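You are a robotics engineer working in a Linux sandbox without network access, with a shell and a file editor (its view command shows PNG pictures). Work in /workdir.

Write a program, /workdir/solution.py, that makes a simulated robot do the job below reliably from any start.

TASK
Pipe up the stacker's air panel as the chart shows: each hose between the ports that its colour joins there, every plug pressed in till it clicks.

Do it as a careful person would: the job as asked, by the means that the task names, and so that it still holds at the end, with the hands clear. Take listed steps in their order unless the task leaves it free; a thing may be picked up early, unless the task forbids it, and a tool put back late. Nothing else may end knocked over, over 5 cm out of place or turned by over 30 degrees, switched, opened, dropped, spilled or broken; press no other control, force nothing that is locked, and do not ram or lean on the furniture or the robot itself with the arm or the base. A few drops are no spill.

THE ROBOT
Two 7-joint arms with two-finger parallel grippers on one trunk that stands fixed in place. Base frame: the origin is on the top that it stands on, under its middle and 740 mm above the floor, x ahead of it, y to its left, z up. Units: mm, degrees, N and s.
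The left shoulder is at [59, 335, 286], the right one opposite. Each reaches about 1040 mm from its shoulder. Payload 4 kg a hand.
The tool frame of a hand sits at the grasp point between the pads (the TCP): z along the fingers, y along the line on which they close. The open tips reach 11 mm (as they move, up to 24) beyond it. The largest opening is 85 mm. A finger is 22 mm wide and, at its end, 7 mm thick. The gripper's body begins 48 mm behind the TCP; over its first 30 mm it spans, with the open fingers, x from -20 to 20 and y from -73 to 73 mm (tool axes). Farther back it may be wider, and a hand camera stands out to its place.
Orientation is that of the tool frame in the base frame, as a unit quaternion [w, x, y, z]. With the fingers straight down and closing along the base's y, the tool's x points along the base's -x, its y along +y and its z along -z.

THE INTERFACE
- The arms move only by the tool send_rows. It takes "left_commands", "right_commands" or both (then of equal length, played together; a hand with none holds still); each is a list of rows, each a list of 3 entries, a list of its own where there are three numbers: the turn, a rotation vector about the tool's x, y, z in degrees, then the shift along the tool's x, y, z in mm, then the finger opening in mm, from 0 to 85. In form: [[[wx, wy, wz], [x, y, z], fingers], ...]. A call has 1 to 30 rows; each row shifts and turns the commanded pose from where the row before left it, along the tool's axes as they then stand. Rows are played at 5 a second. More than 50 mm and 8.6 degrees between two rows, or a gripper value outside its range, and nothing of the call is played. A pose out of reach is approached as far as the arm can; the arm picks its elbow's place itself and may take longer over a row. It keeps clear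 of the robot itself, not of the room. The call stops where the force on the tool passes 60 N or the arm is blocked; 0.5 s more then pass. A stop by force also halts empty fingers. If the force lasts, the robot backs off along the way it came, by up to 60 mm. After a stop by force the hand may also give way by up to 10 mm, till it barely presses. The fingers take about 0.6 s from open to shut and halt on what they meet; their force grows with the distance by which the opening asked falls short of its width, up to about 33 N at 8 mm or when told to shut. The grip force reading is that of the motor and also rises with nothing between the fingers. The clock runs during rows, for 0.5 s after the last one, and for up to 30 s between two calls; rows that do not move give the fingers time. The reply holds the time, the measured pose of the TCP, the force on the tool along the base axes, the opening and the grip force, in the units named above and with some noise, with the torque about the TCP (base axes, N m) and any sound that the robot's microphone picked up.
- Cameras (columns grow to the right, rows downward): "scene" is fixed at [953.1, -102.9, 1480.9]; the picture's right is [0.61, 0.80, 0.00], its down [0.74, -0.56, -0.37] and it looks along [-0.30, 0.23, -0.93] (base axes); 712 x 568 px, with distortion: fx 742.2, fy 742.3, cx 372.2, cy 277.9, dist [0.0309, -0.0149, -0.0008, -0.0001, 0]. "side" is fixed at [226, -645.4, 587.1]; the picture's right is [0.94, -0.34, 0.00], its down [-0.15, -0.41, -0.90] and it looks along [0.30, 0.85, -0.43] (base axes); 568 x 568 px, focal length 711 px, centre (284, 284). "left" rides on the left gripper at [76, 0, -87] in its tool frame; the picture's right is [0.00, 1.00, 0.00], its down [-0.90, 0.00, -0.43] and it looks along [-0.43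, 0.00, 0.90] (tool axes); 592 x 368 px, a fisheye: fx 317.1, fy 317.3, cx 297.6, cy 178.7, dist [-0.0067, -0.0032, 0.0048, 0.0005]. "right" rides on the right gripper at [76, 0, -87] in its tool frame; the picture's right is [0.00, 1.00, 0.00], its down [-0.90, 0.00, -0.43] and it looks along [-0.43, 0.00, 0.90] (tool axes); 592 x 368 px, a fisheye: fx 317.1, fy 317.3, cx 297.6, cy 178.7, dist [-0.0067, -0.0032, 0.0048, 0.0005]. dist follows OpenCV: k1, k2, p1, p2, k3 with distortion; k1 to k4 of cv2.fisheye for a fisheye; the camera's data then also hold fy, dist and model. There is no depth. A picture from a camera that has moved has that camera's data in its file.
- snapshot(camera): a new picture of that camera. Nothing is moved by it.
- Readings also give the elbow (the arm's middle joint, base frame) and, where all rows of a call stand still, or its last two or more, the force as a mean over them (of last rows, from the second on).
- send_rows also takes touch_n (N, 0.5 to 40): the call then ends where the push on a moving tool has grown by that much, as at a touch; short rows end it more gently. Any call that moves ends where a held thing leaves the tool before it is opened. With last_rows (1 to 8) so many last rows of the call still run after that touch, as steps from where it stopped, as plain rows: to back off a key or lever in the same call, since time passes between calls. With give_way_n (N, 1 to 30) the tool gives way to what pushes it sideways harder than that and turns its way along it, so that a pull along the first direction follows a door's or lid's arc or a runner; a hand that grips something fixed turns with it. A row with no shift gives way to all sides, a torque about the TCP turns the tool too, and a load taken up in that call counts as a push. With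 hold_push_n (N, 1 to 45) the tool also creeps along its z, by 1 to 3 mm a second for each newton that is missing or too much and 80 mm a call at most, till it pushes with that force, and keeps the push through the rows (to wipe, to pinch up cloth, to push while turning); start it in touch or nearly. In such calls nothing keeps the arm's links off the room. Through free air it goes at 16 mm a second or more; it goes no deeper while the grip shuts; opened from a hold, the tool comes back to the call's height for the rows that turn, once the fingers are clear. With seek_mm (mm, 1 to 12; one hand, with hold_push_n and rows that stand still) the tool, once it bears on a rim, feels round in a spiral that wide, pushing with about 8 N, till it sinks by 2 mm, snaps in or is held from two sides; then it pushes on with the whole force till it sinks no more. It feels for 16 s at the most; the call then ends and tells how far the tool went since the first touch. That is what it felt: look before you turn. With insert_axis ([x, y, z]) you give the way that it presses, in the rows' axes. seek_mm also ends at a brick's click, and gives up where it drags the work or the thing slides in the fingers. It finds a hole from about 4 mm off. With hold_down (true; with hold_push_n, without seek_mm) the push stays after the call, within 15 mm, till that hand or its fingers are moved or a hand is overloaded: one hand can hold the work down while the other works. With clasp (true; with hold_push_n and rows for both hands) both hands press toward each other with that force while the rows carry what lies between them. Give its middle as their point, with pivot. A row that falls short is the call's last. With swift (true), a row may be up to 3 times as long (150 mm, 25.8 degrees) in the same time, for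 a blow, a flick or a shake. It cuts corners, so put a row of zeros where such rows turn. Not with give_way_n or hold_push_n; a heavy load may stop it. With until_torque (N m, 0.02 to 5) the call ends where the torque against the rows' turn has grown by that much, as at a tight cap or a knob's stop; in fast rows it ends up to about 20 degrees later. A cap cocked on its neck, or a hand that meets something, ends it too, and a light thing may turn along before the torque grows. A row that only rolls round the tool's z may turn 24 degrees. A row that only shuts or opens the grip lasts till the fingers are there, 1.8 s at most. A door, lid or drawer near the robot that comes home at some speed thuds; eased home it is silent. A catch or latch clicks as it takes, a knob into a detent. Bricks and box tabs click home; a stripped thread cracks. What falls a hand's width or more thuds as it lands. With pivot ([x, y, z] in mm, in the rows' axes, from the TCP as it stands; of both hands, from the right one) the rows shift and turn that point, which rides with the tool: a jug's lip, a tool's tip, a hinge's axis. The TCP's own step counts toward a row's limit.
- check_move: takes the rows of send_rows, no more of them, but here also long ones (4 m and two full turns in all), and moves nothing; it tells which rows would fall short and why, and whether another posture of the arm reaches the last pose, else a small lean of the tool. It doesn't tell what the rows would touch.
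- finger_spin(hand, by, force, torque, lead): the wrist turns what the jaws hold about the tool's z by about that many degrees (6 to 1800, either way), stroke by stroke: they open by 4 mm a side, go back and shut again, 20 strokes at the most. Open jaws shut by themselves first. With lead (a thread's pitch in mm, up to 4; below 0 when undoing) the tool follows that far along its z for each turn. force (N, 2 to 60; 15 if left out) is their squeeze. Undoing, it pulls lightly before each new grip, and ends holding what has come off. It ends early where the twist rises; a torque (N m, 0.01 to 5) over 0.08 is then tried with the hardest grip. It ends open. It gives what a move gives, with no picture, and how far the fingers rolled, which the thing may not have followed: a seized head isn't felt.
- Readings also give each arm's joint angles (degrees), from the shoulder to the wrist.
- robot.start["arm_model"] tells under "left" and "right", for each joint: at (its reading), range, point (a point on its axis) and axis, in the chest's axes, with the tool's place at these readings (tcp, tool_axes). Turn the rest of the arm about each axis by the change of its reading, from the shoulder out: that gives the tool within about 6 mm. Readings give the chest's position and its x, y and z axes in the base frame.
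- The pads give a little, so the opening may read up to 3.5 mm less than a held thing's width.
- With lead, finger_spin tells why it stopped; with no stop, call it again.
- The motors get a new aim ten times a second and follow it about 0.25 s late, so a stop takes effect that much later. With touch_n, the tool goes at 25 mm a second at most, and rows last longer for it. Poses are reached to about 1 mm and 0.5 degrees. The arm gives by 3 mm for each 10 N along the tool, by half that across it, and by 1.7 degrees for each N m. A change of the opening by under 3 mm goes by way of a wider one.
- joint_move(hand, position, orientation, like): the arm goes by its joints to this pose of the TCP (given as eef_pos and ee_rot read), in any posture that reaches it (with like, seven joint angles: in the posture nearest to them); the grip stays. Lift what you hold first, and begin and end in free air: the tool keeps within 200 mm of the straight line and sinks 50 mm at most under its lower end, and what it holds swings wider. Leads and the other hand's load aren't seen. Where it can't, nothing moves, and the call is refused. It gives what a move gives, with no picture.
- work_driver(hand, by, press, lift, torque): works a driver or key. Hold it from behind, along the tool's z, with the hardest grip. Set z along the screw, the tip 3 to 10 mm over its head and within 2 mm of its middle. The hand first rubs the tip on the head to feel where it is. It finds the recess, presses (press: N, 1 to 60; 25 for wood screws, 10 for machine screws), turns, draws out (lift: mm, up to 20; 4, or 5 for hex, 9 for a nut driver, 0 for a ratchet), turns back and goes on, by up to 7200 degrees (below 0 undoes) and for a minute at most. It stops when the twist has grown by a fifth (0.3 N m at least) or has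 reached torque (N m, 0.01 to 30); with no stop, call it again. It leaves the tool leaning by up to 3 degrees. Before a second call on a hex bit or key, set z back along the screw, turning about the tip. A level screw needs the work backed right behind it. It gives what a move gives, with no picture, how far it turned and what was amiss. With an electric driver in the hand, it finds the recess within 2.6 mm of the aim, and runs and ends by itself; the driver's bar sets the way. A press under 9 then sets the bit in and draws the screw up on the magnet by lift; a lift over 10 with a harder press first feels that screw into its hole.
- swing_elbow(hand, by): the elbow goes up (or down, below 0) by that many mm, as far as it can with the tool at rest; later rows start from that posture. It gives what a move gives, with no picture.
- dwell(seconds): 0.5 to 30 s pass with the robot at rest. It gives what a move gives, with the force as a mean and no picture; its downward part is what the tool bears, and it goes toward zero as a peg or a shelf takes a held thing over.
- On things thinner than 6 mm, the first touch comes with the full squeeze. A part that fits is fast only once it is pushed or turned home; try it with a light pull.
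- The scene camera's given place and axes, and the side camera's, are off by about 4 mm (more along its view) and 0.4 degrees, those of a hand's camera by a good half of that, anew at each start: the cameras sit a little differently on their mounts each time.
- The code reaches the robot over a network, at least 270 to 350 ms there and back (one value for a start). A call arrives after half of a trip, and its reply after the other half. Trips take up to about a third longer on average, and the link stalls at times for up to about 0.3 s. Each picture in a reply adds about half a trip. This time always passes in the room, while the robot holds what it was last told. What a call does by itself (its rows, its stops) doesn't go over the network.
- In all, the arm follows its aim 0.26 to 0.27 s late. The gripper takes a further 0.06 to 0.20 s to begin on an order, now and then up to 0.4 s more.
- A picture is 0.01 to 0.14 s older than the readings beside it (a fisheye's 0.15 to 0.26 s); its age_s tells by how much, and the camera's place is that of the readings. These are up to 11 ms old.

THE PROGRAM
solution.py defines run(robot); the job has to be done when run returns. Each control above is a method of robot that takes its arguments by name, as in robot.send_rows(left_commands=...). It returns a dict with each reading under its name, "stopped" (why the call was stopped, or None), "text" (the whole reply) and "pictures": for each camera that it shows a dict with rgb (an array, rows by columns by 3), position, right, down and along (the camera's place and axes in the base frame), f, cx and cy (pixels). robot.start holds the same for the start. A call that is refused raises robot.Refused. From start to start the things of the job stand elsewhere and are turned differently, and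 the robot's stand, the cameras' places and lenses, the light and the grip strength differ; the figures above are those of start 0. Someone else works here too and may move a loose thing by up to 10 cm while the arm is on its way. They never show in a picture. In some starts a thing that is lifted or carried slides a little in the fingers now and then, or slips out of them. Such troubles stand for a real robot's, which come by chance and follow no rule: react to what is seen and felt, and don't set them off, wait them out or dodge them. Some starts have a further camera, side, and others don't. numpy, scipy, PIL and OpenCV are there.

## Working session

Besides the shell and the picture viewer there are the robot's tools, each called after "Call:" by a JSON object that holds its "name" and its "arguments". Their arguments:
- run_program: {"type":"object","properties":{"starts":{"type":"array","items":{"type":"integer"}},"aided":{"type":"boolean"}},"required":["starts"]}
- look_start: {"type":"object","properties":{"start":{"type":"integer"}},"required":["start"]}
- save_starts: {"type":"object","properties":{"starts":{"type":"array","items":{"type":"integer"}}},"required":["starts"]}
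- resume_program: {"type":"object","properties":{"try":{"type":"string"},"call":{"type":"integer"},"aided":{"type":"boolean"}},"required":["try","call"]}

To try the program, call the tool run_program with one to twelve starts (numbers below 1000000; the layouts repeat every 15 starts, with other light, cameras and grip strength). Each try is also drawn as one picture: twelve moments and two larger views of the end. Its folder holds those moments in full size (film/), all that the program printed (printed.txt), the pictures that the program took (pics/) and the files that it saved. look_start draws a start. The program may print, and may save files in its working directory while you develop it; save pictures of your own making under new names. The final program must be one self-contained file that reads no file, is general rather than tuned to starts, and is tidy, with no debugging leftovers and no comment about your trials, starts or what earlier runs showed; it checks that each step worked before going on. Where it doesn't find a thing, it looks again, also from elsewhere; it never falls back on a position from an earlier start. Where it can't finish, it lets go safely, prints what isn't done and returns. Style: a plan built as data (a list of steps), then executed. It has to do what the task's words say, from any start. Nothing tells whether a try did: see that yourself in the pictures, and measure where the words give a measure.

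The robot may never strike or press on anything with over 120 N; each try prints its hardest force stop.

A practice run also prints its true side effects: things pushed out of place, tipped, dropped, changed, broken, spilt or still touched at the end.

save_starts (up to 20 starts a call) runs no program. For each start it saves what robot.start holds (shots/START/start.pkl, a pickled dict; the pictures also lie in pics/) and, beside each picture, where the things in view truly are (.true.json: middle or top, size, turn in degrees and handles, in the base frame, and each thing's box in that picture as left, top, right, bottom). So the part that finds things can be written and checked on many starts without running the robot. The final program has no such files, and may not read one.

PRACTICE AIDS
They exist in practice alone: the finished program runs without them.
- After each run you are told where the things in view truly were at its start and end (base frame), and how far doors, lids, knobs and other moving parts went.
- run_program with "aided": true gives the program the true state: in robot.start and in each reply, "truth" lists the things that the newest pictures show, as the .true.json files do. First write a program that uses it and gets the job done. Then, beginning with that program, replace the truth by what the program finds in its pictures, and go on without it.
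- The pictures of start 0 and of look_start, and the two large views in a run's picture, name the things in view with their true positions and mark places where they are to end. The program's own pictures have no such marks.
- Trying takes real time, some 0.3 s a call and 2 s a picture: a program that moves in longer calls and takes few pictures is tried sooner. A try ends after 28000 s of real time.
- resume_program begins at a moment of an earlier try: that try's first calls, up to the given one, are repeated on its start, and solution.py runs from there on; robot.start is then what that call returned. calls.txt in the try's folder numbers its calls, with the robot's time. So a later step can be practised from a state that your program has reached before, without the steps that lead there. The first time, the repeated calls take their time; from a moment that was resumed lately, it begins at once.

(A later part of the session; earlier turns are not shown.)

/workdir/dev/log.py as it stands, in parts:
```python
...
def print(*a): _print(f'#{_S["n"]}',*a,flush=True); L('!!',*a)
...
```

```bash
cd /workdir/dev; cat > ins.py <<'E'
import sys,re,glob
rows=[]
for f in sorted(glob.glob(f'/workdir/runs/{sys.argv[1]}*/log.txt')):
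    run=f.split('/')[-2][-2:]; cur=None; tilt=port=None; kind=''
    for l in open(f):
        m=re.match(r'(first|second)_plug (\w+) (\w).* tilt (\d+).*-> (\w+)',l)
        if m: kind,col,h,tilt,port=m.groups()
        m=re.search(r'turn True (\w+)',l)
        if m: port=m.group(1)
        m=re.search(r'in-hand err \(n,y,a\) \[(.*)\] tilt believed (\d+) true (\d+)',l)
        if m: err=[float(x) for x in m.group(1).split()]; tt=int(m.group(3))
        m=re.search(r'seat tool z \[(.*)\]',l)
        if m: cur=dict(run=run,k=kind[0]+h,port=port,tilt=tilt,err=err,tt=tt,z=float(m.group(1).split()[2]),seq=[],snap=0); rows.append(cur); continue
        m=re.match(r'\s+#(\d+).* rows \d+ (.*?) ?p\[(.*?)\] .*F\[(.*?)\]',l)
        if m and cur:
            o=m.group(2); z=float(m.group(3).split()[2])-cur['z']; F=[float(x) for x in m.group(4).split()]
            if o=='touch=5': cur['n']=m.group(1); cur['seq'].append(f't{z:.0f}')
            elif o.startswith('hold') and o!='hold_=2': cur['seq'].append(('s' if 'seek' in o else 'p')+f'{z:.1f}'+(f'({(F[0]**2+F[1]**2)**.5:.0f})' if (F[0]**2+F[1]**2)>36 else ''))
            elif o=='hold_=2' or o=='': cur=None
            if cur and 'snap' in l: cur['snap']=1
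import collections
C=collections.Counter((r['tilt'],len(r['seq'])-1 if r['snap'] else 'no') for r in rows); print(sorted(C.items(),key=str))
for r in rows:
    if not r['snap'] or len(r['seq'])>3 or max(map(abs,r['err']))>2.5 or r['tt']>4: print(r['run'],r.get('n'),r['k'],r['port'],'t'+r['tilt'],r['err'],'tilt',r['tt'],' '.join(r['seq']),'SNAP' if r['snap'] else '--')
E
python3 ins.py 012
```

```text
[(('35', 'no'), 21), (('35', 1), 2), (('35', 2), 5), (('35', 3), 2), (('35', 4), 3), (('45', 'no'), 9), (('45', 1), 21), (('45', 2), 34), (('45', 3), 1), (('55', 1), 12), (('55', 2), 23), (('55', 4), 1)]
16 276 sl B t45 [1.4, -0.1, 0.1] tilt 0 t11 s3.4 p2.0 p0.4(8) p0.2(11) --
16 286 sl B t45 [1.0, -0.3, -0.7] tilt 0 t11 s3.6 p0.2 p0.0(9) p-0.2(10) --
17 84 fl D t35 [-0.0, 0.8, 2.2] tilt 4 t8 p3.7 p2.0 p1.8 p1.7 --
17 107 sl UP t45 [2.7, 0.3, -0.3] tilt 1 t12 s-0.4 SNAP
17 191 fr IN t35 [-0.6, -0.2, 1.1] tilt 2 t7 p4.0(6) p1.4(12) p1.1(17) p0.6(21) SNAP
17 243 sl P t45 [3.5, -0.1, 1.9] tilt 3 t14 s0.7 SNAP
18 79 fl D t35 [-0.2, -0.7, -0.2] tilt 1 t6 p2.2 p2.0 p0.9 p-0.6 --
18 150 fl DOWN t35 [-0.1, 0.1, -0.8] tilt 2 t5 p2.9 p2.8 p2.6 p2.4 --
18 160 fl DOWN t35 [-0.3, -0.0, 0.1] tilt 2 t5 p2.7 p2.6 p2.4 p2.3 --
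18 291 fr IN t35 [0.1, 0.6, 1.5] tilt 1 t6 p3.2 p1.0(11) p0.6(16) p0.4(21) --
19 31 fl D t35 [0.7, -0.4, -0.6] tilt 1 t5 p2.0 p-0.3(9) p-0.5(15) p-0.8(19) --
19 72 sl UP t45 [1.6, -0.1, -0.6] tilt 2 t11 s1.2 p0.7 p0.7 p0.6(7) --
19 340 sl B t45 [-0.4, -0.4, 2.7] tilt 1 t9 s1.4 p-0.9 SNAP
20 120 fl DOWN t35 [0.7, 0.3, 1.0] tilt 1 t6 p1.7 p1.3 p1.0(10) p0.1(11) SNAP
20 197 sl B t55 [-2.9, -0.3, 2.6] tilt 1 t7 p4.3 p0.0(7) SNAP
20 320 fl P t45 [2.4, -0.1, 1.2] tilt 7 t13 s4.3 p2.2(7) p-0.4(12) SNAP
20 373 sl A t45 [0.8, -0.6, 3.7] tilt 11 t16 s3.7 p2.6 p-1.9 p-8.5(6) --
20 383 sl A t45 [0.5, 0.3, -5.2] tilt 4 t6 p5.2 p5.4 p-4.4 p-11.1 --
20 447 sl AIR t35 [-0.6, -0.2, -0.4] tilt 0 t11 s1.1 p0.5 p0.0(7) p-0.4(8) --
23 54 fl D t35 [-0.8, 0.5, -0.2] tilt 3 t11 s-1.1 p-1.7(9) p-2.0(15) SNAP
25 127 fl DOWN t35 [-0.1, 0.2, 1.8] tilt 1 t9 s3.6 p2.8(10) p-6.0(7) SNAP
25 199 fr IN t45 [0.3, 0.5, 0.9] tilt 1 t8 p3.6 p2.1(9) p-2.2(12) p-2.5(19) --
25 302 fl P t35 [0.1, 0.3, 1.5] tilt 2 t7 p3.5 p2.4(8) p2.2(11) p1.9(14) --
25 312 fl P t35 [-0.2, 0.4, 1.3] tilt 1 t12 s1.9 p1.5(7) p1.4(13) p1.5(16) --
26 153 fr IN t45 [0.2, 0.5, 0.2] tilt 2 t8 p3.6 p2.7(10) p0.1(13) p0.0(17) --
26 186 sl B t55 [1.7, 0.2, 2.7] tilt 1 t8 p2.1 SNAP
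26 209 fl A t35 [-0.6, 0.2, 0.2] tilt 0 t7 p1.4 p0.9(7) p0.8(8) p0.4(11) SNAP
26 230 sl OUT t45 [-0.2, 0.3, 3.4] tilt 1 t10 s6.4 p2.3 SNAP
27 106 fl D t45 [-1.0, -0.6, 3.0] tilt 5 t14 s3.0 p-1.7 SNAP
27 275 fl A t45 [0.3, 0.3, 0.1] tilt 5 t7 p3.3 p-3.3(6) SNAP
27 321 fl P t45 [-0.3, 0.6, 0.5] tilt 3 t7 p3.6 p-0.6(7) p-0.8(11) p-1.0(14) --
27 331 fl P t45 [0.7, 0.1, -3.4] tilt 2 t5 p-0.6 p-1.5 p-1.7(8) p-1.9(11) --
28 137 sl IN t35 [0.3, -0.3, 0.6] tilt 0 t7 p2.9 p2.8(7) p2.7(8) p2.5(9) --
28 147 sl IN t35 [0.2, 0.5, 0.5] tilt 1 t10 s2.4 p2.0 p1.7(7) p1.5(9) --
28 238 fl D t35 [0.6, 0.8, 0.5] tilt 1 t7 p2.4 p1.7 p1.2 p0.9 --
28 288 fl DOWN t35 [-1.1, 0.2, 2.0] tilt 1 t8 p2.5 p2.2 p2.1 p2.0(6) --
28 298 fl DOWN t35 [-1.0, 0.3, 2.1] tilt 2 t8 p2.7 p2.5 p2.4 p2.3 --
29 48 sl A t35 [-2.2, -0.1, 0.8] tilt 4 t8 p7.8 p7.6 p7.3 p7.2 --
29 57 sl A t35 [-2.3, 0.5, 0.7] tilt 5 t9 s8.0 p7.7 p7.5 p7.5 --
29 82 sl A t45 [-7.0, 0.1, 0.0] tilt 1 t11 s-3.8 SNAP
29 139 sl IN t35 [-1.0, 0.0, 0.9] tilt 1 t11 s2.1 p1.8 p1.7(7) p1.6(9) --
29 149 sl IN t35 [-0.2, -0.2, 0.6] tilt 0 t7 p2.9 p2.1 p1.9 p1.8(7) --
29 206 fl AIR t55 [-1.2, 0.1, 0.7] tilt 8 t13 s5.8 p4.7 p2.6 p-3.6 SNAP
29 252 fl D t35 [0.2, -0.2, 0.3] tilt 0 t6 p1.1 p0.7 p0.6(6) p0.3(7) --
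29 262 fl D t35 [-0.6, 0.5, 0.6] tilt 1 t10 s0.5 p0.0 p-0.1 p-0.6(7) --
29 307 fl DOWN t35 [-0.3, 0.4, 0.3] tilt 1 t6 p2.4 p2.0 p1.3 p0.5 --
```

```bash
cd /workdir/dev; wc -l src/*.py; cat src/00_head.py src/05_things.py src/10_geom.py
```

```text
    44 src/00_head.py
    31 src/05_things.py
   145 src/10_geom.py
   130 src/20_arm.py
   200 src/30_room.py
   152 src/40_view.py
   123 src/45_panel.py
    86 src/48_outline.py
   159 src/50_plugs.py
    80 src/60_rig.py
   182 src/65_route.py
   432 src/70_plan.py
   204 src/75_watch.py
   272 src/80_job.py
  2240 total
"""Pipes up the stacker's air panel as its chart shows.

The panel, the chart and the hoses are found in the pictures.  Each hose is then
fitted in two steps: one plug is picked off the bench, turned nipple down and
pressed into its port, which leaves the springy hose standing as an arch; the
plug that hangs from the arch is then taken and pressed into the other port.

Units are mm, degrees, N and s; places are in the base frame unless named otherwise.
"""
import contextlib
import itertools
from dataclasses import dataclass, field, replace

import cv2
import numpy as np
from scipy.optimize import least_squares
from scipy.spatial import ConvexHull, cKDTree
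from scipy.spatial.transform import Rotation

UP = np.array([0.0, 0.0, 1.0])
HANDS = ("left", "right")
RNG = np.random.default_rng(1)


def other_hand(hand):
    return HANDS[hand == "left"]


class Setback(Exception):
    """A step did not work; it may be tried again from what is seen now."""


class Unreachable(Setback):
    """An arm has no way to where it should go."""


class Stuck(Setback):
    """Trying again at once would not help."""


class Refusal(Setback):
    """The robot refused a call, and nothing moved."""


# ---------------------------------------------------------------- the things of the job

# The panel's frame lies on the bench under port B: x runs along the valve row from
# P to D and y from that row toward the cylinders.  A port is given by its mouth.
PORTS = {
    "AIR": (-170.0, 0.0, 62.5), "P": (-90.0, 0.0, 48.5), "A": (-45.0, 0.0, 48.5), "B": (0.0, 0.0, 48.5),
    "C": (45.0, 0.0, 48.5), "D": (90.0, 0.0, 48.5), "IN": (-155.0, 150.0, 58.5), "OUT": (-65.0, 150.0, 58.5),
    "UP": (5.0, 150.0, 58.5), "DOWN": (95.0, 150.0, 58.5)}
BENCH_EDGE, WALL_DISTANCE = -165.0, 490.0  # the edge in front of the valve row; the walls behind and right of B
PANEL_MIDDLE = np.array([-35.0, 75.0, 45.0])
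PANEL_BLOCKS = np.array([  # x from, x to, y from, y to, top
    (-212, 142, -58, 208, 6), (-111, 111, -21, 21, 35), (-62, 92, 21, 75, 38), (-193, -151, -21, 73, 49),
    (-173, -55, 132, 168, 45), (-11, 107, 132, 168, 45), (-200, 134, 143, 157, 33)], float)

# The chart's frame lies on the bench under the middle of its lower edge, x to the right.
# Its dots are given to the right and up its leaning face.
CHART_DOTS = {
    "AIR": (-159, 70), "P": (-68, 70), "A": (-17, 70), "B": (34, 70), "C": (85, 70), "D": (136, 70),
    "IN": (-140, 216), "OUT": (-39, 216), "UP": (40, 216), "DOWN": (141, 216)}
CHART_HALF_WIDTH, CHART_DEPTH, CHART_HEIGHT, CHART_SLOPE = 210.0, 195.0, 266.0, np.radians(61)
CHART_FACE = np.array([[1, 0, 0], [0, np.cos(CHART_SLOPE), np.sin(CHART_SLOPE)]])

COLOURS = ("blue", "green", "yellow", "red", "black")

# A plug is given by the middle of its coloured sleeve and its axis toward the nipple.
SLEEVE_RADIUS, SLEEVE_HALF = 8.0, 13.0
NIPPLE_LENGTH, FERRULE_LENGTH = 12.0, 9.0
HOSE_RADIUS, HOSE_LENGTH = 3.0, 380.0
ARCH_SPAN = 76.0  # how far beside a seated plug the hose sets its other plug down


# ---------------------------------------------------------------- geometry

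def norm(v):
    return np.linalg.norm(v, axis=-1)


def unit(v):
    v = np.asarray(v, float)
    return v / (norm(v)[..., None] + 1e-12)


def dot(a, b):
    return (a * b).sum(-1)


def heading(degrees):
    """Level unit vectors at these compass angles."""
    a = np.radians(degrees)
    return np.stack([np.cos(a), np.sin(a), np.zeros_like(a)], -1)


def bearing(v):
    return np.degrees(np.arctan2(v[..., 1], v[..., 0]))


def wrap(degrees):
    return (degrees + 180.0) % 360.0 - 180.0


def angle_between(a, b):
    return np.degrees(np.arccos(np.clip(dot(unit(a), unit(b)), -1, 1)))


def frame(z, x):
    """Rotation matrices with this z axis and their x axis as near to x as can be."""
    z, x = np.broadcast_arrays(unit(z), np.asarray(x, float))
    x = unit(x - dot(x, z)[..., None] * z)
    return np.stack([x, np.cross(z, x), z], -1)


def turn(rotvec):
    """Rotation matrices for rotation vectors in degrees."""
    v = np.asarray(rotvec, float)
    return Rotation.from_rotvec(v.reshape(-1, 3), degrees=True).as_matrix().reshape(v.shape + (3,))


def turn_of(R):
    """Rotation vectors in degrees for rotation matrices."""
    return Rotation.from_matrix(R.reshape(-1, 3, 3)).as_rotvec(degrees=True).reshape(R.shape[:-1])


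def apply(R, v):
    return (R @ np.asarray(v, float)[..., None])[..., 0]


def transposed(R):
    return np.swapaxes(R, -1, -2)


def ramp(x, low, high):
    return np.clip((x - low) / (high - low), 0, 1)


def grid(*axes):
    """Every combination of the axes' values, as one flat array for each axis."""
    return [g.ravel() for g in np.meshgrid(*axes, indexing="ij")]


def line(a, b, n):
    return np.linspace(np.asarray(a, float), np.asarray(b, float), n)


@dataclass
class Pose:
    """A place and its axes; both may carry leading dimensions for many poses at once."""
    p: np.ndarray
    R: np.ndarray

    def __getitem__(self, i):
        return Pose(self.p[i], self.R[i])

    def __mul__(self, other):
        return Pose(self.p + apply(self.R, other.p), self.R @ other.R)

    @staticmethod
    def joined(poses):
        return Pose(np.concatenate([np.reshape(pose.p, (-1, 3)) for pose in poses]),
                    np.concatenate([np.reshape(pose.R, (-1, 3, 3)) for pose in poses]))

    def inverse(self):
        return Pose(-apply(transposed(self.R), self.p), transposed(self.R))

    def points(self, local):
        return np.asarray(local, float) @ transposed(self.R) + (self.p[..., None, :] if self.p.ndim > 1 else self.p)

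    def local(self, points):
        return (np.asarray(points, float) - self.p) @ self.R

    def shifted(self, by):
        p = self.p + by
        return Pose(p, np.broadcast_to(self.R, p.shape + (3,)))

    def backed(self, by):
        return self.shifted(-by * self.R[..., 2])

    def toward(self, other, share):
        """The poses at these shares of the straight way to the other."""
        share = np.asarray(share, float)[..., None]
        return Pose(self.p + share * (other.p - self.p), self.R @ turn(share * turn_of(self.R.T @ other.R)))


def steps_through(poses, mm, degrees):
    """The straight way from pose to pose in steps no longer than this, beginning with the first pose."""
    ways = [poses[0]]
    for a, b in itertools.pairwise(poses):
        count = int(max(1, np.ceil(norm(b.p - a.p) / mm), np.ceil(norm(turn_of(a.R.T @ b.R)) / degrees)))
        ways.append(a.toward(b, np.arange(1, count + 1) / count))
    return Pose.joined(ways)


def level_pose(x, y, yaw):
    return Pose(np.array([x, y, 0.0]), turn([0, 0, yaw]))


def small_pose(six):
    """The pose for a shift followed by a rotation vector."""
    return Pose(six[:3], turn(six[3:]))


def anneal(score, start, spread, rounds=12, size=120):
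    """The parameters with the highest score, by drawing ever closer round the best so far."""
    mean, root = np.array(start, float), np.diag(np.asarray(spread, float))
    best, best_score = mean, -np.inf
    for _ in range(rounds):
        trial = mean + RNG.standard_normal((size, len(mean))) @ root.T
        trial[0], trial[1] = best, mean
        scores = score(trial)
        order = np.argsort(-scores)[:size // 6]
        best, best_score = trial[order[0]], scores[order[0]]
        away = trial[order] - mean
        root = np.linalg.cholesky(0.75 * away.T @ away / len(order) + 0.25 * root @ root.T)
        mean = trial[order].mean(0)
    return best, best_score
```

```bash
cd /workdir/dev; cat src/20_arm.py src/30_room.py
```

```text
# ---------------------------------------------------------------- the arms

def spin(axis, degrees):
    """Rotation matrices about one fixed axis."""
    k = np.cross(np.eye(3), axis)
    a = np.radians(degrees)[..., None, None]
    return np.eye(3) + np.sin(a) * k + (1 - np.cos(a)) * (k @ k)


def hand_spheres(opening):
    """Spheres (x, y, z, radius) in the tool frame that cover a hand; the pads come first."""
    h = opening / 2
    tip = finger_reach(opening)
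    pads = [(x, s * (h + 3.5), tip - z, 3.7) for s in (-1, 1) for x in (-7.5, 7.5) for z in (3.5, 13, 24)]
    links = [(0, s * y, z, r) for s in (-1, 1) for y, z, r in (
        (h + 9, tip - 44, 12), (h + 20, tip - 52, 14), (h / 2 + 42, -50, 15), (h / 4 + 52, -70, 15),
        (h / 2 + 10, -52, 19), (18, -78, 26))]
    body = [(0, 0, z, 41) for z in (-115, -145, -175, -205, -235)]
    fittings = [(-39, y, z, 14) for y in (-10, 10) for z in (-90, -110)] + [(83, 0, -99, 20), (55, 0, -115, 9)]
    module = [(55, y, -150, 19) for y in (-30, 0, 30)]
    return np.array(pads + links + body + fittings + module)


PADS = 12
HAND_EYE = np.array([76.0, 0.0, -87.0])   # a hand camera's place in the tool frame
HAND_GAZE = np.array([-0.30, 0.0, 0.95])  # the middle of what it sees past the fingers


def finger_reach(opening):
    """How far the finger tips stand out beyond the TCP."""
    return 23.8 - 57.15 * (1 - np.sqrt(1 - ((opening / 2 - 5) / 57.15) ** 2))


class Arm:
    """The kinematics of one arm, for choosing postures and checking what its links pass."""

    LINK_RADII = np.array([60, 60, 75, 56, 54, 54, 64, 48])
    ROOT_RADIUS = 52.0  # of the upper arm next to the shoulder, where it is cranked to one side
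    ROOT_PLACES = np.array([(50, 25), (85, 22), (120, 12), (155, 0)], float)
    SWIVELS = np.array([-60, -35, -15, 0, 15, 35, 60])

    def __init__(self, model, chest):
        self.axes = np.array(model["axis"]) @ chest.R.T
        self.joints = chest.points(model["point"])
        self.tool = chest * Pose(np.array(model["tcp"]), np.array(model["tool_axes"]).T)
        self.at = np.array(model["at"])
        self.low, self.high = np.array(model["range"]).T
        _, axes, self.straight = self.chain(np.zeros(7))
        self.signs = np.sign([axes[i, 1 if i % 2 else 2] for i in range(7)])
        self.shoulder = np.append(self.joints[0, :2], self.joints[1, 2])
        self.upper, self.fore = norm(self.joints[3] - self.joints[1]), norm(self.joints[5] - self.joints[3])
        self.hand = norm(self.tool.p - self.joints[5])

    def chain(self, q):
        """The joints' places and axes and the tool's pose at these joint angles."""
        R = np.broadcast_to(np.eye(3), q.shape[:-1] + (3, 3))
        t = np.zeros(q.shape[:-1] + (3,))
        places, axes = [], []
        for i in range(7):
            places.append(R @ self.joints[i] + t)
            axes.append(R @ self.axes[i])
            R = R @ spin(unit(self.axes[i]), q[..., i] - self.at[i])
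            t = places[-1] - R @ self.joints[i]
        return np.stack(places, -2), np.stack(axes, -2), Pose(R @ self.tool.p + t, R @ self.tool.R)

    def links(self, q):
        """The centres of the spheres that cover the links, those for the upper arm's root, and the tool's pose."""
        places, axes, tool = self.chain(q)
        shoulder, elbow, wrist = places[..., 1, :], places[..., 3, :], places[..., 5, :]
        centres = [shoulder + s * (elbow - shoulder) for s in (0.45, 0.72, 1)]
        centres += [elbow + s * (wrist - elbow) for s in (0.28, 0.52, 0.76, 1)]
        root = self.shoulder + self.ROOT_PLACES @ np.stack([unit(elbow - shoulder), axes[..., 1, :]], -2)
        return np.stack(centres + [wrist + 50 * tool.R[..., 2]], -2), root, tool

    def follow(self, q, goal, steps=3):
        """The joint angles nearest to q that reach the goal, and whether they do."""
        q = np.array(q, float)
        for step in range(steps + 1):
            places, axes, tool = self.chain(q)
            twist = 0.5 * np.cross(tool.R, goal.R, axis=-2).sum(-1)
            miss = np.concatenate([goal.p - tool.p, 300 * twist], -1)
            if step == steps:
                return q, norm(miss) < 3
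            J = np.concatenate([np.cross(axes, tool.p[..., None, :] - places), 300 * axes], -1)
            q += np.degrees(apply(J, np.linalg.solve(transposed(J) @ J + 40 * np.eye(6), miss[..., None])[..., 0]))

    def margin(self, q):
        """Degrees left to the nearest joint limit; a nearly straight elbow or wrist counts as one."""
        limits = np.minimum(q - self.low, self.high - q).min(-1)
        return np.min([limits, (q[..., 3] - 12) / 1.5, 3.5 + 1.5 * np.abs(q[..., 5])], 0)

    @staticmethod
    def between(start, end):
        """A posture about halfway between two, at which the wrist isn't straight."""
        postures = start + np.array([[0.5], [0.4], [0.6], [0.3], [0.7]]) * (end - start)
        return postures[np.minimum(np.abs(postures[:, 5]), 12).argmax()]

    def postures(self, goals, margin=6):
        """The postures that reach the goals, as (index of the goal, joint angles)."""
        index, swivel = grid(np.arange(len(goals.p)), self.SWIVELS)
        reach = (goals.p - self.hand * goals.R[..., 2] - self.shoulder)[index]
        span = norm(reach)
        near = (span < self.upper + self.fore - 3) & (span > 240)
        index, swivel, reach, span = index[near], swivel[near], reach[near], span[near]
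        if not len(index):
            return index, np.zeros((0, 7))
        side = frame(reach, UP)
        along = (self.upper ** 2 - self.fore ** 2 + span ** 2) / (2 * span)
        out = np.sqrt(np.maximum(self.upper ** 2 - along ** 2, 1))
        elbow = apply(side, heading(swivel) * out[:, None] + UP * along[:, None])
        y_axis = np.array([0.0, 1.0, 0.0])
        found = []
        for lean in (1, -1):
            q1, q2 = bearing(lean * elbow), lean * angle_between(elbow, UP)
            R = spin(UP, q1) @ spin(y_axis, q2)
            forearm = apply(transposed(R), reach - elbow)
            q3, q4 = bearing(self.signs[3] * forearm), self.signs[3] * angle_between(forearm, UP)
            rest = transposed(R @ spin(UP, q3) @ spin(y_axis, q4)) @ goals.R[index] @ self.straight.R.T
            for bend in (1, -1):
                q5, q6 = bearing(bend * rest[..., 2]), bend * angle_between(rest[..., 2], UP)
                q7 = bearing((transposed(spin(UP, q5) @ spin(y_axis, q6)) @ rest)[..., 0])
                found.append(wrap(np.stack([q1, q2, q3, q4, q5, q6, q7], -1) * self.signs))
        index, q = np.tile(index, 4), np.concatenate(found)
        keep = self.margin(q) > margin - 4
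        index = index[keep]
        q, reached = self.follow(q[keep], goals[index])
        keep = reached & (self.margin(q) > margin)
        return index[keep], q[keep]


# ---------------------------------------------------------------- hoses, and what must not be hit

@dataclass(eq=False)
class Plug:
    """A plug by the middle of its sleeve and its axis toward the nipple."""
    colour: str
    middle: np.ndarray
    axis: np.ndarray
    match: float = 0.0      # how well it explains the pictures, about 1 at best
    port: str = None        # where it is seated
    views: list = ()        # the hand pictures that it was measured in, the newest last
    misfit: float = 0.0     # of its edges in these
    agreed: bool = False    # whether each of them bears it out
    flat: bool = False      # whether it was measured as lying flat

    def at(self, along):
        return self.middle + np.multiply.outer(along, self.axis)

    @property
    def lying(self):
        return abs(self.axis[2]) < 0.6

    def frames(self, rolls):
        """Poses with z toward the nipple: x is up at roll 0 if it lies, or at that compass angle if it stands."""
        R = frame(self.axis, UP if self.lying else [1, 0, 0]) @ spin(UP, -np.asarray(rolls, float))
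        return Pose(np.broadcast_to(self.middle, R.shape[:-1]), R)


GUESSED = 0.5  # the match of a plug that is only expected to be somewhere


def apart(plugs, gap=14.0):
    """These plugs without those that are about where an earlier one is."""
    kept = []
    for plug in plugs:
        if all(norm(plug.middle - other.middle) > gap for other in kept):
            kept.append(plug)
    return kept


def hose_curves(a, b, sways, count=48):
    """Points along a hose from plug a to plug b; each sway shifts the two handles of its curve."""
    t = np.linspace(0, 1, count)[:, None]
    near, far = 3 * t * (1 - t) ** 2, 3 * t * t * (1 - t)
    back = -SLEEVE_HALF - FERRULE_LENGTH
    chord = ((1 - t) ** 3 + near) * a.at(back) + (far + t ** 3) * b.at(back)
    chord = chord + near * sways[:, None, 0] + far * sways[:, None, 1]
    rise = -near * a.axis - far * b.axis
    handle = np.full((len(sways), 1, 1), 200.0)
    for _ in range(4):
        length = norm(np.diff(chord + handle * rise, axis=1)).sum(1)
        handle = np.clip(handle + (HOSE_LENGTH - length[:, None, None]) / 1.4, 20, 300)
    return np.maximum(chord + handle * rise, [-np.inf, -np.inf, HOSE_RADIUS])


@dataclass
class Hose:
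    colour: str
    plugs: list = field(default_factory=list)
    ports: list = ()  # those that it is to join
    sway: np.ndarray = field(default_factory=lambda: np.zeros((2, 3)))

    @property
    def seated(self):
        return [plug for plug in self.plugs if plug.port]

    @property
    def loose(self):
        return [plug for plug in self.plugs if not plug.port]

    def other(self, plug):
        return next((p for p in self.plugs if p is not plug), None)

    def curve(self):
        return hose_curves(*self.plugs, self.sway[None])[0] if len(self.plugs) == 2 else np.zeros((0, 3))

    def beads(self, but=None):
        """Rows of (x, y, z, stiffness) that outline it, leaving out one plug and the hose next to that."""
        curve = self.curve()
        stiffness, kept, rows = np.ones(len(curve)), np.ones(len(curve), bool), []
        for plug in self.plugs:
            away = norm(curve - plug.middle)
            if plug is but:
                kept &= away > 60
                continue
            firm = 8.0 if plug.port else 3.0
            along, angle = grid([-19, -10, -3, 4, 11], np.arange(0, 360, 60))
            ring = (heading(angle) * np.where(along < -SLEEVE_HALF, 2, 5)[:, None]) @ plug.frames(0).R.T
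            rows.append(np.insert(plug.at(along) + ring, 3, firm, -1))
            stiffness = np.maximum(stiffness, firm * ramp(away, 110, 20))
        return np.concatenate(rows + [np.column_stack([curve, stiffness])[kept]])


class Cloud:
    """Beads as thick as a hose, and the cost of coming near them."""

    def __init__(self, *beads):
        self.beads = np.concatenate([[[0, 0, -1e3, 0]], *beads])
        self.tree = cKDTree(self.beads[:, :3])

    def cost(self, points, radii, wanted):
        """For sets of spheres along the last axis: about 1 for a touch of a soft hose."""
        far = np.max(radii) + wanted + HOSE_RADIUS
        gap, index = np.full(points.shape[:-1], np.inf), np.zeros(points.shape[:-1], int)
        if len(self.beads) > 1:
            near = ((points > self.beads[1:, :3].min(0) - far) & (points < self.beads[1:, :3].max(0) + far)).all(-1)
            gap[near], index[near] = self.tree.query(points[near], distance_upper_bound=far)
        return (self.beads[index % len(self.beads), 3] * shortfall(gap - radii - HOSE_RADIUS, wanted)).max(-1)


def shortfall(gap, wanted):
    """Zero for a gap as wide as wanted, one for a touch, and more beyond."""
    return np.maximum(0, 1 - gap / wanted) ** 2


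def capsule_gap(points, a, b, radius):
    share = np.clip((points - a) @ (b - a) / ((b - a) @ (b - a)), 0, 1)
    return norm(points - a - share[..., None] * (b - a)) - radius


class Room:
    """All that is known of the surroundings, with distances to it."""

    def __init__(self):
        self.panel = None
        self.chart = None
        self.hoses = {colour: Hose(colour) for colour in COLOURS}
        self.robot = []  # capsules of the mast, the arms' feet and the resting arm
        self.area = None  # the hull round the panel and the hoses: the bench is free of other things there

    def claim(self, points):
        """Adds these places to the work area."""
        known = [] if self.area is None else [self.area.points[self.area.vertices]]
        self.area = ConvexHull(np.concatenate(known + [np.reshape(points, (-1, 3))[:, :2]]))

    def outside(self, points):
        """How far these places are outside the work area."""
        if self.area is None:
            return np.full(points.shape[:-1], np.inf)
        return (points[..., :2] @ self.area.equations[:, :2].T + self.area.equations[:, 2]).max(-1)

    def port(self, name):
        return self.panel.points(PORTS[name])

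    def seated(self, colour, port):
        """The plug as it sits in this port."""
        return Plug(colour, self.port(port) + SLEEVE_HALF * UP, -UP, 1.0, port)

    def cloud(self, but=None):
        """All hoses but the one of this colour."""
        return Cloud(*(hose.beads() for hose in self.hoses.values() if hose.colour != but))

    def edge_gap(self, points):
        """How far these places are inside the bench's front edge."""
        return self.panel.local(points)[..., 1] - BENCH_EDGE

    def may_hold_plug(self, points):
        """Whether these places are on or over the bench, within reach and not inside anything."""
        inside = (self.edge_gap(points) > -40) & (self.panel.local(points)[..., :2].max(-1) < WALL_DISTANCE)
        free = (self.bench_gap(points + 8 * UP) > 4) & (self.chart is None or self.chart_gap(points) > 0)
        return inside & free & (norm(points) < 1200)

    def bench_gap(self, points):
        """Distances to the bench top and the panel."""
        gap = points[..., 2].copy()
        if self.panel is not None:
            near = (gap < 130) & (norm(points[..., :2] - self.panel.points(PANEL_MIDDLE)[:2]) < 300)
            x, y, z = self.panel.local(points[near]).astype(np.float32).T[..., None]
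            b, ports = np.float32(PANEL_BLOCKS.T), np.float32(list(PORTS.values())).T
            flat = np.hypot(np.maximum(0, np.maximum(b[0] - x, x - b[1])), np.maximum(0, np.maximum(b[2] - y, y - b[3])))
            flat = np.hstack([flat, np.maximum(0, np.hypot(x - ports[0], y - ports[1]) - 9)])
            over = z - np.append(b[4], ports[2])
            gap[near] = np.minimum(gap[near], np.where(flat > 0, np.hypot(flat, np.maximum(over, 0)), over).min(-1))
        return gap

    def ground(self, points):
        """The height of whatever is under a plug that stands at these places."""
        x, y, _ = np.moveaxis(self.panel.local(points), -1, 0)[..., None]
        b = PANEL_BLOCKS.T
        return (b[4] * ((x > b[0] - 4) & (x < b[1] + 4) & (y > b[2] - 4) & (y < b[3] + 4))).max(-1)

    def chart_gap(self, points):
        """Distances to the chart's easel; until it is found, to all places where it could stand."""
        if self.chart is not None:
            foot, half = self.chart, CHART_HALF_WIDTH
        else:
            foot, half = Pose(self.panel.points([0, 225, 0]), self.panel.R), 340
        x, y, z = np.moveaxis(foot.local(points), -1, 0)
        faces = np.stack([np.maximum(z * np.cos(CHART_SLOPE) - y * np.sin(CHART_SLOPE), z - CHART_HEIGHT),
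                          np.abs(x) - half, y - CHART_DEPTH], -1)
        return norm(np.maximum(faces, 0)) + np.minimum(faces.max(-1), 0)

    def far_gap(self, points):
        """Distances to the things that are to be given a wide berth."""
        gaps = [capsule_gap(points, *capsule) for capsule in self.robot]
        if self.panel is not None:
            gaps += [self.chart_gap(points), WALL_DISTANCE - self.panel.local(points)[..., :2].max(-1)]
        return np.min(gaps, 0)
```

```bash
cd /workdir/dev; cat src/60_rig.py src/65_route.py
```

```text
# ---------------------------------------------------------------- driving the robot

class Rig:
    """The robot's controls and its latest readings."""

    def __init__(self, robot):
        self.robot, self.now = robot, robot.start
        chest = Pose(np.array(self.now["chest position"]), np.array(self.now["chest axes"]).T)
        self.arms = {hand: Arm(self.now["arm_model"][hand], chest) for hand in HANDS}
        self.mounts = {hand: Mount([2.5, 2.5, 4.0, 0.3, 0.3, 0.3]) for hand in HANDS}
        self.mounts["scene"] = Mount([6.0] * 3 + [0.5] * 3)
        self.opening = {hand: 85.0 for hand in HANDS}
        self.home = {hand: self.pose(hand) for hand in HANDS}
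        self.snaps = 0

    def call(self, control, **arguments):
        try:
            self.now = getattr(self.robot, control)(**arguments)
        except self.robot.Refused as refusal:
            raise Refusal(f"{control} was refused: {refusal}") from refusal
        heard = str(self.now.get("heard", ""))
        self.snaps += "snap" in heard or "click" in heard
        return self.now["stopped"]

    def pose(self, hand):
        w, x, y, z = self.now[hand + "_ee_rot"]
        return Pose(np.array(self.now[hand + "_eef_pos"]), Rotation.from_quat([x, y, z, w]).as_matrix())

    def joints(self, hand):
        return np.array(self.now[hand + "_joint angles"])

    def width(self, hand):
        return self.now[hand + "_grip_width"]

    def force(self, hand):
        return np.array(self.now.get(hand + "_mean force", self.now[hand + "_contact_force"]))

    def look(self, camera):
        picture = self.robot.snapshot(camera=camera)["pictures"][camera]
        hand = (self.pose(camera), self.width(camera)) if camera in HANDS else ()
        return View(picture, self.mounts[camera], *hand)

    def move(self, hand, *goals, mm=25.0, degrees=6.0, opening=None, **options):
        """Takes the tool straight from goal to goal; returns why it was stopped, or None."""
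        if opening is not None:
            self.opening[hand] = float(opening)
        way = steps_through([self.pose(hand), *goals], mm, degrees)
        steps = way[:-1].inverse() * way[1:]
        rows = [[w.tolist(), s.tolist(), self.opening[hand]] for w, s in zip(turn_of(steps.R), steps.p)]
        for first in range(0, len(rows), 30):
            stopped = self.call("send_rows", **{hand + "_commands": rows[first:first + 30]}, **options)
            if stopped:
                return stopped
        return "it fell short" if norm(self.pose(hand).p - goals[-1].p) > 12 else None

    def stay(self, hand, rows=1, opening=None, **options):
        """Rows that leave the tool where it is, to work the fingers or to press."""
        if opening is not None:
            self.opening[hand] = float(opening)
        still = [[[0, 0, 0], [0, 0, 0], self.opening[hand]]] * rows
        return self.call("send_rows", **{hand + "_commands": still}, **options)

    def swing(self, hand, q, goal=None, halvings=2):
        """Takes the arm by its joints to this posture, in parts or by rows if need be; tells whether it has it."""
        arm, start = self.arms[hand], self.joints(hand)
        goal = goal or arm.chain(q)[2]
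        x, y, z, w = Rotation.from_matrix(goal.R).as_quat()
        try:
            stopped = self.call("joint_move", hand=hand, position=goal.p.tolist(), orientation=[w, x, y, z], like=q.tolist())
        except Refusal:
            span = np.abs(q - start).max()
            if halvings and span > 25:
                return self.swing(hand, arm.between(start, q), None, halvings - 1) and self.swing(hand, q, goal, halvings - 1)
            tools = arm.chain(line(start, q, int(span / 8) + 2))[2]
            stopped = self.move(hand, *(tools[i] for i in range(1, len(tools.p) - 1)), goal)
        if stopped:
            raise Setback(f"the {hand} arm was stopped on its way: {stopped}")
        return np.abs(self.joints(hand) - q).max() < 20


# ---------------------------------------------------------------- getting about

BLOCKED = 1000.0  # costs are in seconds' worth; this one means that it can't be done
CLUTTER_HEIGHT = 80.0  # left free for whatever lies about outside the work area


class Pilot:
    """Moves one arm at a time through the room without hitting anything."""

    def __init__(self, rig, room):
        self.rig, self.room = rig, room

    def take_stock(self, hand=None, carried=None):
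        """Makes obstacles of the robot, of the other arm if a hand is named, and of all hoses not carried."""
        capsules = [(0 * UP, 900 * UP, 28), (np.array([-60.0, 0, 60]), 60 * UP, 70)]
        for arm in self.rig.arms.values():
            capsules += [(arm.shoulder * [1, 1, 0], arm.shoulder - 60 * UP, 48),
                         (arm.shoulder - 40 * UP, arm.shoulder, 72)]
        if hand is not None:
            places, _, tool = self.rig.arms[other_hand(hand)].chain(self.rig.joints(other_hand(hand)))
            capsules += [(places[1], places[3], 100), (places[3], places[5], 100), (places[5], tool.p, 130)]
        self.room.robot, self.cloud = capsules, self.room.cloud(carried)

    def link_gaps(self, hand, q):
        """How near the arm's links come to hard things, the links' centres and the tool's pose."""
        arm = self.rig.arms[hand]
        links, root, tool = arm.links(q)
        hard = (np.minimum(self.room.far_gap(links), links[..., 2] - 70) - arm.LINK_RADII).min(-1)
        own = np.min([norm(tool.backed(back).p[..., None, :] - links[..., :2, :]).min(-1) for back in (0, 100, 200)], 0)
        if self.room.chart is not None:
            hard = np.minimum(hard, 8 + 3 * (self.room.chart_gap(root).min(-1) - arm.ROOT_RADIUS))
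        return np.minimum(hard, own - 150), links, tool

    def posture_cost(self, hand, q, hoses=True):
        """The cost of working in these postures."""
        arm = self.rig.arms[hand]
        hard, links, _ = self.link_gaps(hand, q)
        margin = arm.margin(q)
        cost = 5 * shortfall(margin, 28) + 6 * shortfall(hard, 50) + BLOCKED * ((hard < 8) | (margin < 3))
        return cost + (2 * self.cloud.cost(links, arm.LINK_RADII, 25) if hoses else 0)

    def trace(self, hand, q, poses):
        """Follows the straight way through the poses from each posture: where it ends, and its worst cost."""
        way, cost = steps_through(poses, 35, 12), np.zeros(len(q))
        for goal in (way[i] for i in range(len(way.p))):
            q, reached = self.rig.arms[hand].follow(q, goal)
            cost = np.maximum(cost, self.posture_cost(hand, q) + BLOCKED * ~reached)
        return q, cost

    def _hazard(self, hand, q, load=None):
        """For postures on the way: the gap to hard things and a cost for coming near hoses."""
        hard, links, tool = self.link_gaps(hand, q)
        spheres = hand_spheres(max(self.rig.width(hand), 16))
        points = tool.points(spheres[:, :3])
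        clutter = CLUTTER_HEIGHT * ramp(self.room.outside(tool.p), 20, 120)[..., None]
        gaps = np.min([self.room.bench_gap(points), self.room.far_gap(points), points[..., 2] - clutter], 0) - spheres[:, 3]
        soft = np.maximum(self.cloud.cost(points, spheres[:, 3], 35), self.cloud.cost(links, Arm.LINK_RADII, 35))
        return np.minimum(hard, gaps.min(-1)), soft + (0 if load is None else load(tool))

    def _rate(self, hand, routes, load):
        """The cost of routes that go by the joints from posture to posture."""
        legs = np.diff(routes, axis=1)
        seconds = np.abs(legs).max(-1) / 19
        share = np.linspace(0, 1, int(np.clip(3 * seconds.max(), 8, 24)))[:, None]
        hard, soft = self._hazard(hand, routes[:, :-1, None] + share * legs[:, :, None], load)
        least = np.minimum(18, np.minimum(hard[:, 0, 0], hard[:, -1, -1]) - 3)
        cost = (1.3 + seconds * (1 + (8 * soft + 6 * shortfall(hard, 50)).mean(-1))).sum(-1) + 10 * soft.max((1, 2))
        return cost + BLOCKED * (hard.min((1, 2)) < least)

    def _detours(self, hand, start, end):
        """Sets of routes that go up and over, and then ever wider at random."""
        arm = self.rig.arms[hand]
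        share, lift = grid([0, 0.25, 0.5, 0.75, 1], [50, 110, 180, 260])
        via = start + share[:, None] * (end - start)
        tools = arm.chain(via)[2]
        inward = unit((arm.shoulder - tools.p) * [1, 1, 0]) * ramp(norm(tools.p - arm.shoulder), 600, 900)[:, None]
        for part in (0.35, 0.7, 1.0):
            via = arm.follow(via, tools.shifted(part * lift[:, None] * (UP + 0.6 * inward)))[0]
        yield via[:, None]
        first, second = grid(np.arange(8), np.arange(12, 20))
        yield np.stack([via[first], via[second]], 1)
        for stops, spread in ((1, 15), (2, 15), (2, 30), (3, 35)):
            shares = np.sort(RNG.beta(*[(2, 0.6, 0.8)[stops - 1]] * 2, (40, stops)), axis=1)[..., None]
            scatter = spread * RNG.standard_normal((40, stops, 7)) * [0.5, 0.3, 0.5, 0.6, 1, 1, 1]
            via = start + shares * (end - start) + scatter
            via[..., 1] -= np.sign(via[..., 1]) * RNG.uniform(5, 35, (40, 1))
            yield via

    def route(self, hand, start, end, load=None):
        """The cheapest way found between two postures: its cost and the postures to pass."""
        arm = self.rig.arms[hand]
        best = np.array([start, end])
        best_cost = self._rate(hand, best[None], load)[0]
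        for effort, via in enumerate(self._detours(hand, start, end)):
            if best_cost < np.abs(end - start).max() / 19 + 5 + 3 * effort:
                break
            via = np.clip(via, np.maximum(arm.low + 6, [-999, -999, -999, 22, -999, -999, -999]), arm.high - 6)
            via[..., 5] = np.copysign(np.maximum(np.abs(via[..., 5]), 12), via[..., 5])
            routes = np.concatenate([np.tile(start, (len(via), 1, 1)), via, np.tile(end, (len(via), 1, 1))], 1)
            costs = self._rate(hand, routes, load)
            if costs.min() < best_cost:
                best, best_cost = routes[costs.argmin()], costs.min()
        return best_cost, best

    def _legs(self, hand, start, end):
        """Splits a move by the joints into parts in which the tool strays little."""
        places = self.rig.arms[hand].chain(line(start, end, 15))[2].p
        strays = capsule_gap(places, places[0], places[-1] + 1e-3, 0).max()
        sinks = min(places[0, 2], places[-1, 2]) - places[:, 2].min()
        if strays < 150 and sinks < 35:
            return [end]
        middle = Arm.between(start, end)
        return self._legs(hand, start, middle) + self._legs(hand, middle, end)

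    def travel_time(self, hand, q):
        return np.abs(q - self.rig.joints(hand)).max(-1) / 19

    def _choose(self, hand, postures, costs, load):
        """The index of the posture for which its own cost and that of the way there are least, and that way."""
        start = self.rig.joints(hand)
        floor = costs + self.travel_time(hand, postures)
        index = np.argsort(floor)[:min(24, np.sum(costs < BLOCKED))]
        if not len(index):
            raise Unreachable(f"the {hand} arm can't get there")
        direct = self._rate(hand, np.stack([np.tile(start, (len(index), 1)), postures[index]], 1), load)
        best = (BLOCKED, None, None)
        for i in index[np.argsort(floor[index] + np.minimum(direct / 4, 12))][:5]:
            if best[0] > floor[i] + 8:
                cost, way = self.route(hand, start, postures[i], load)
                best = min(best, (cost + costs[i], i, way), key=lambda found: found[0])
        if best[0] >= BLOCKED:
            raise Unreachable(f"no free way for the {hand} arm")
        return best[1:]

    def travel(self, hand, postures, costs, goals=None, load=None):
        """Goes to the best of these postures, anew from where the arm is whenever it strays from the way."""
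        for _ in range(4):
            i, way = self._choose(hand, postures, costs, load)
            *stops, end = (q for a, b in itertools.pairwise(way) for q in self._legs(hand, a, b))
            if all(self.rig.swing(hand, q) for q in stops) and self.rig.swing(hand, end, goals and goals[i]):
                return
        raise Setback(f"the {hand} arm doesn't keep to its way")

    def back_off(self, hand):
        """Draws the open fingers away from what is between them: straight back if there is room, else upward."""
        tool, q = self.rig.pose(hand), self.rig.joints(hand)
        self.take_stock(hand)
        goals = [tool.backed(back).shifted(rise * UP) for back, rise in ((65, 0), (45, 25), (20, 50), (-15, 70))]
        traced = [self.trace(hand, q[None], [tool, goal]) for goal in goals]
        costs = [cost[0] + 20 * shortfall(self._hazard(hand, end)[0][0], 20) + 3 * i for i, (end, cost) in enumerate(traced)]
        self.rig.move(hand, goals[np.argmin(costs)], mm=12)

    def stand_at(self, hand, tools, costs=0.0):
        """Takes the empty hand to the handiest of these poses that is well clear of everything."""
        self.take_stock(hand)
        index, q = self.rig.arms[hand].postures(tools, 10)
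        if not len(q):
            raise Unreachable(f"the {hand} arm can't get there")
        costs = np.broadcast_to(costs, len(tools.p))[index] + 3 * shortfall(self.rig.arms[hand].margin(q), 30)
        keep = np.argsort(costs + self.travel_time(hand, q))[:400]
        hard, soft = self._hazard(hand, q[keep])
        self.travel(hand, q[keep], costs[keep] + 30 * soft + 6 * shortfall(hard, 60) + BLOCKED * (hard < 22))

    def aim(self, hand, target, distances, elevations, azimuths=range(0, 360, 30), rate=None):
        """Points the hand's camera at the target, from the handiest of these sides."""
        distance, elevation, azimuth, roll = grid(distances, elevations, azimuths, np.arange(0, 360, 45))
        out = heading(azimuth) * np.cos(np.radians(elevation))[:, None] + UP * np.sin(np.radians(elevation))[:, None]
        eyes = Pose(target + distance[:, None] * out, frame(-out, heading(azimuth + 90)) @ spin(UP, roll))
        tools = eyes * Pose(HAND_EYE, frame(HAND_GAZE, [0, 1, 0])).inverse()
        tools = tools[(tools.R[:, 2, 2] < -0.25) & (tools.p[:, 2] > 60)]
        self.stand_at(hand, tools, 0.0 if rate is None else rate(tools))

    def park(self, hand):
        """Takes the hand up and out on its own side, away from the panel and the other arm."""
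        shoulder = self.rig.arms[hand].shoulder
        outward, height, twist = grid(np.arange(10, 71, 15), [400, 480, 560], np.arange(0, 360, 60))
        tools = Pose(shoulder * [1, 1, 0] + 430 * heading(np.sign(shoulder[1]) * outward) + height[:, None] * UP,
                     frame(-UP, heading(twist)))
        beside_panel = shoulder[1] * self.room.panel.p[1] > 0
        self.stand_at(hand, tools, np.abs(outward - (55 if beside_panel else 25)) / 6 + np.abs(height - 480) / 100)
```

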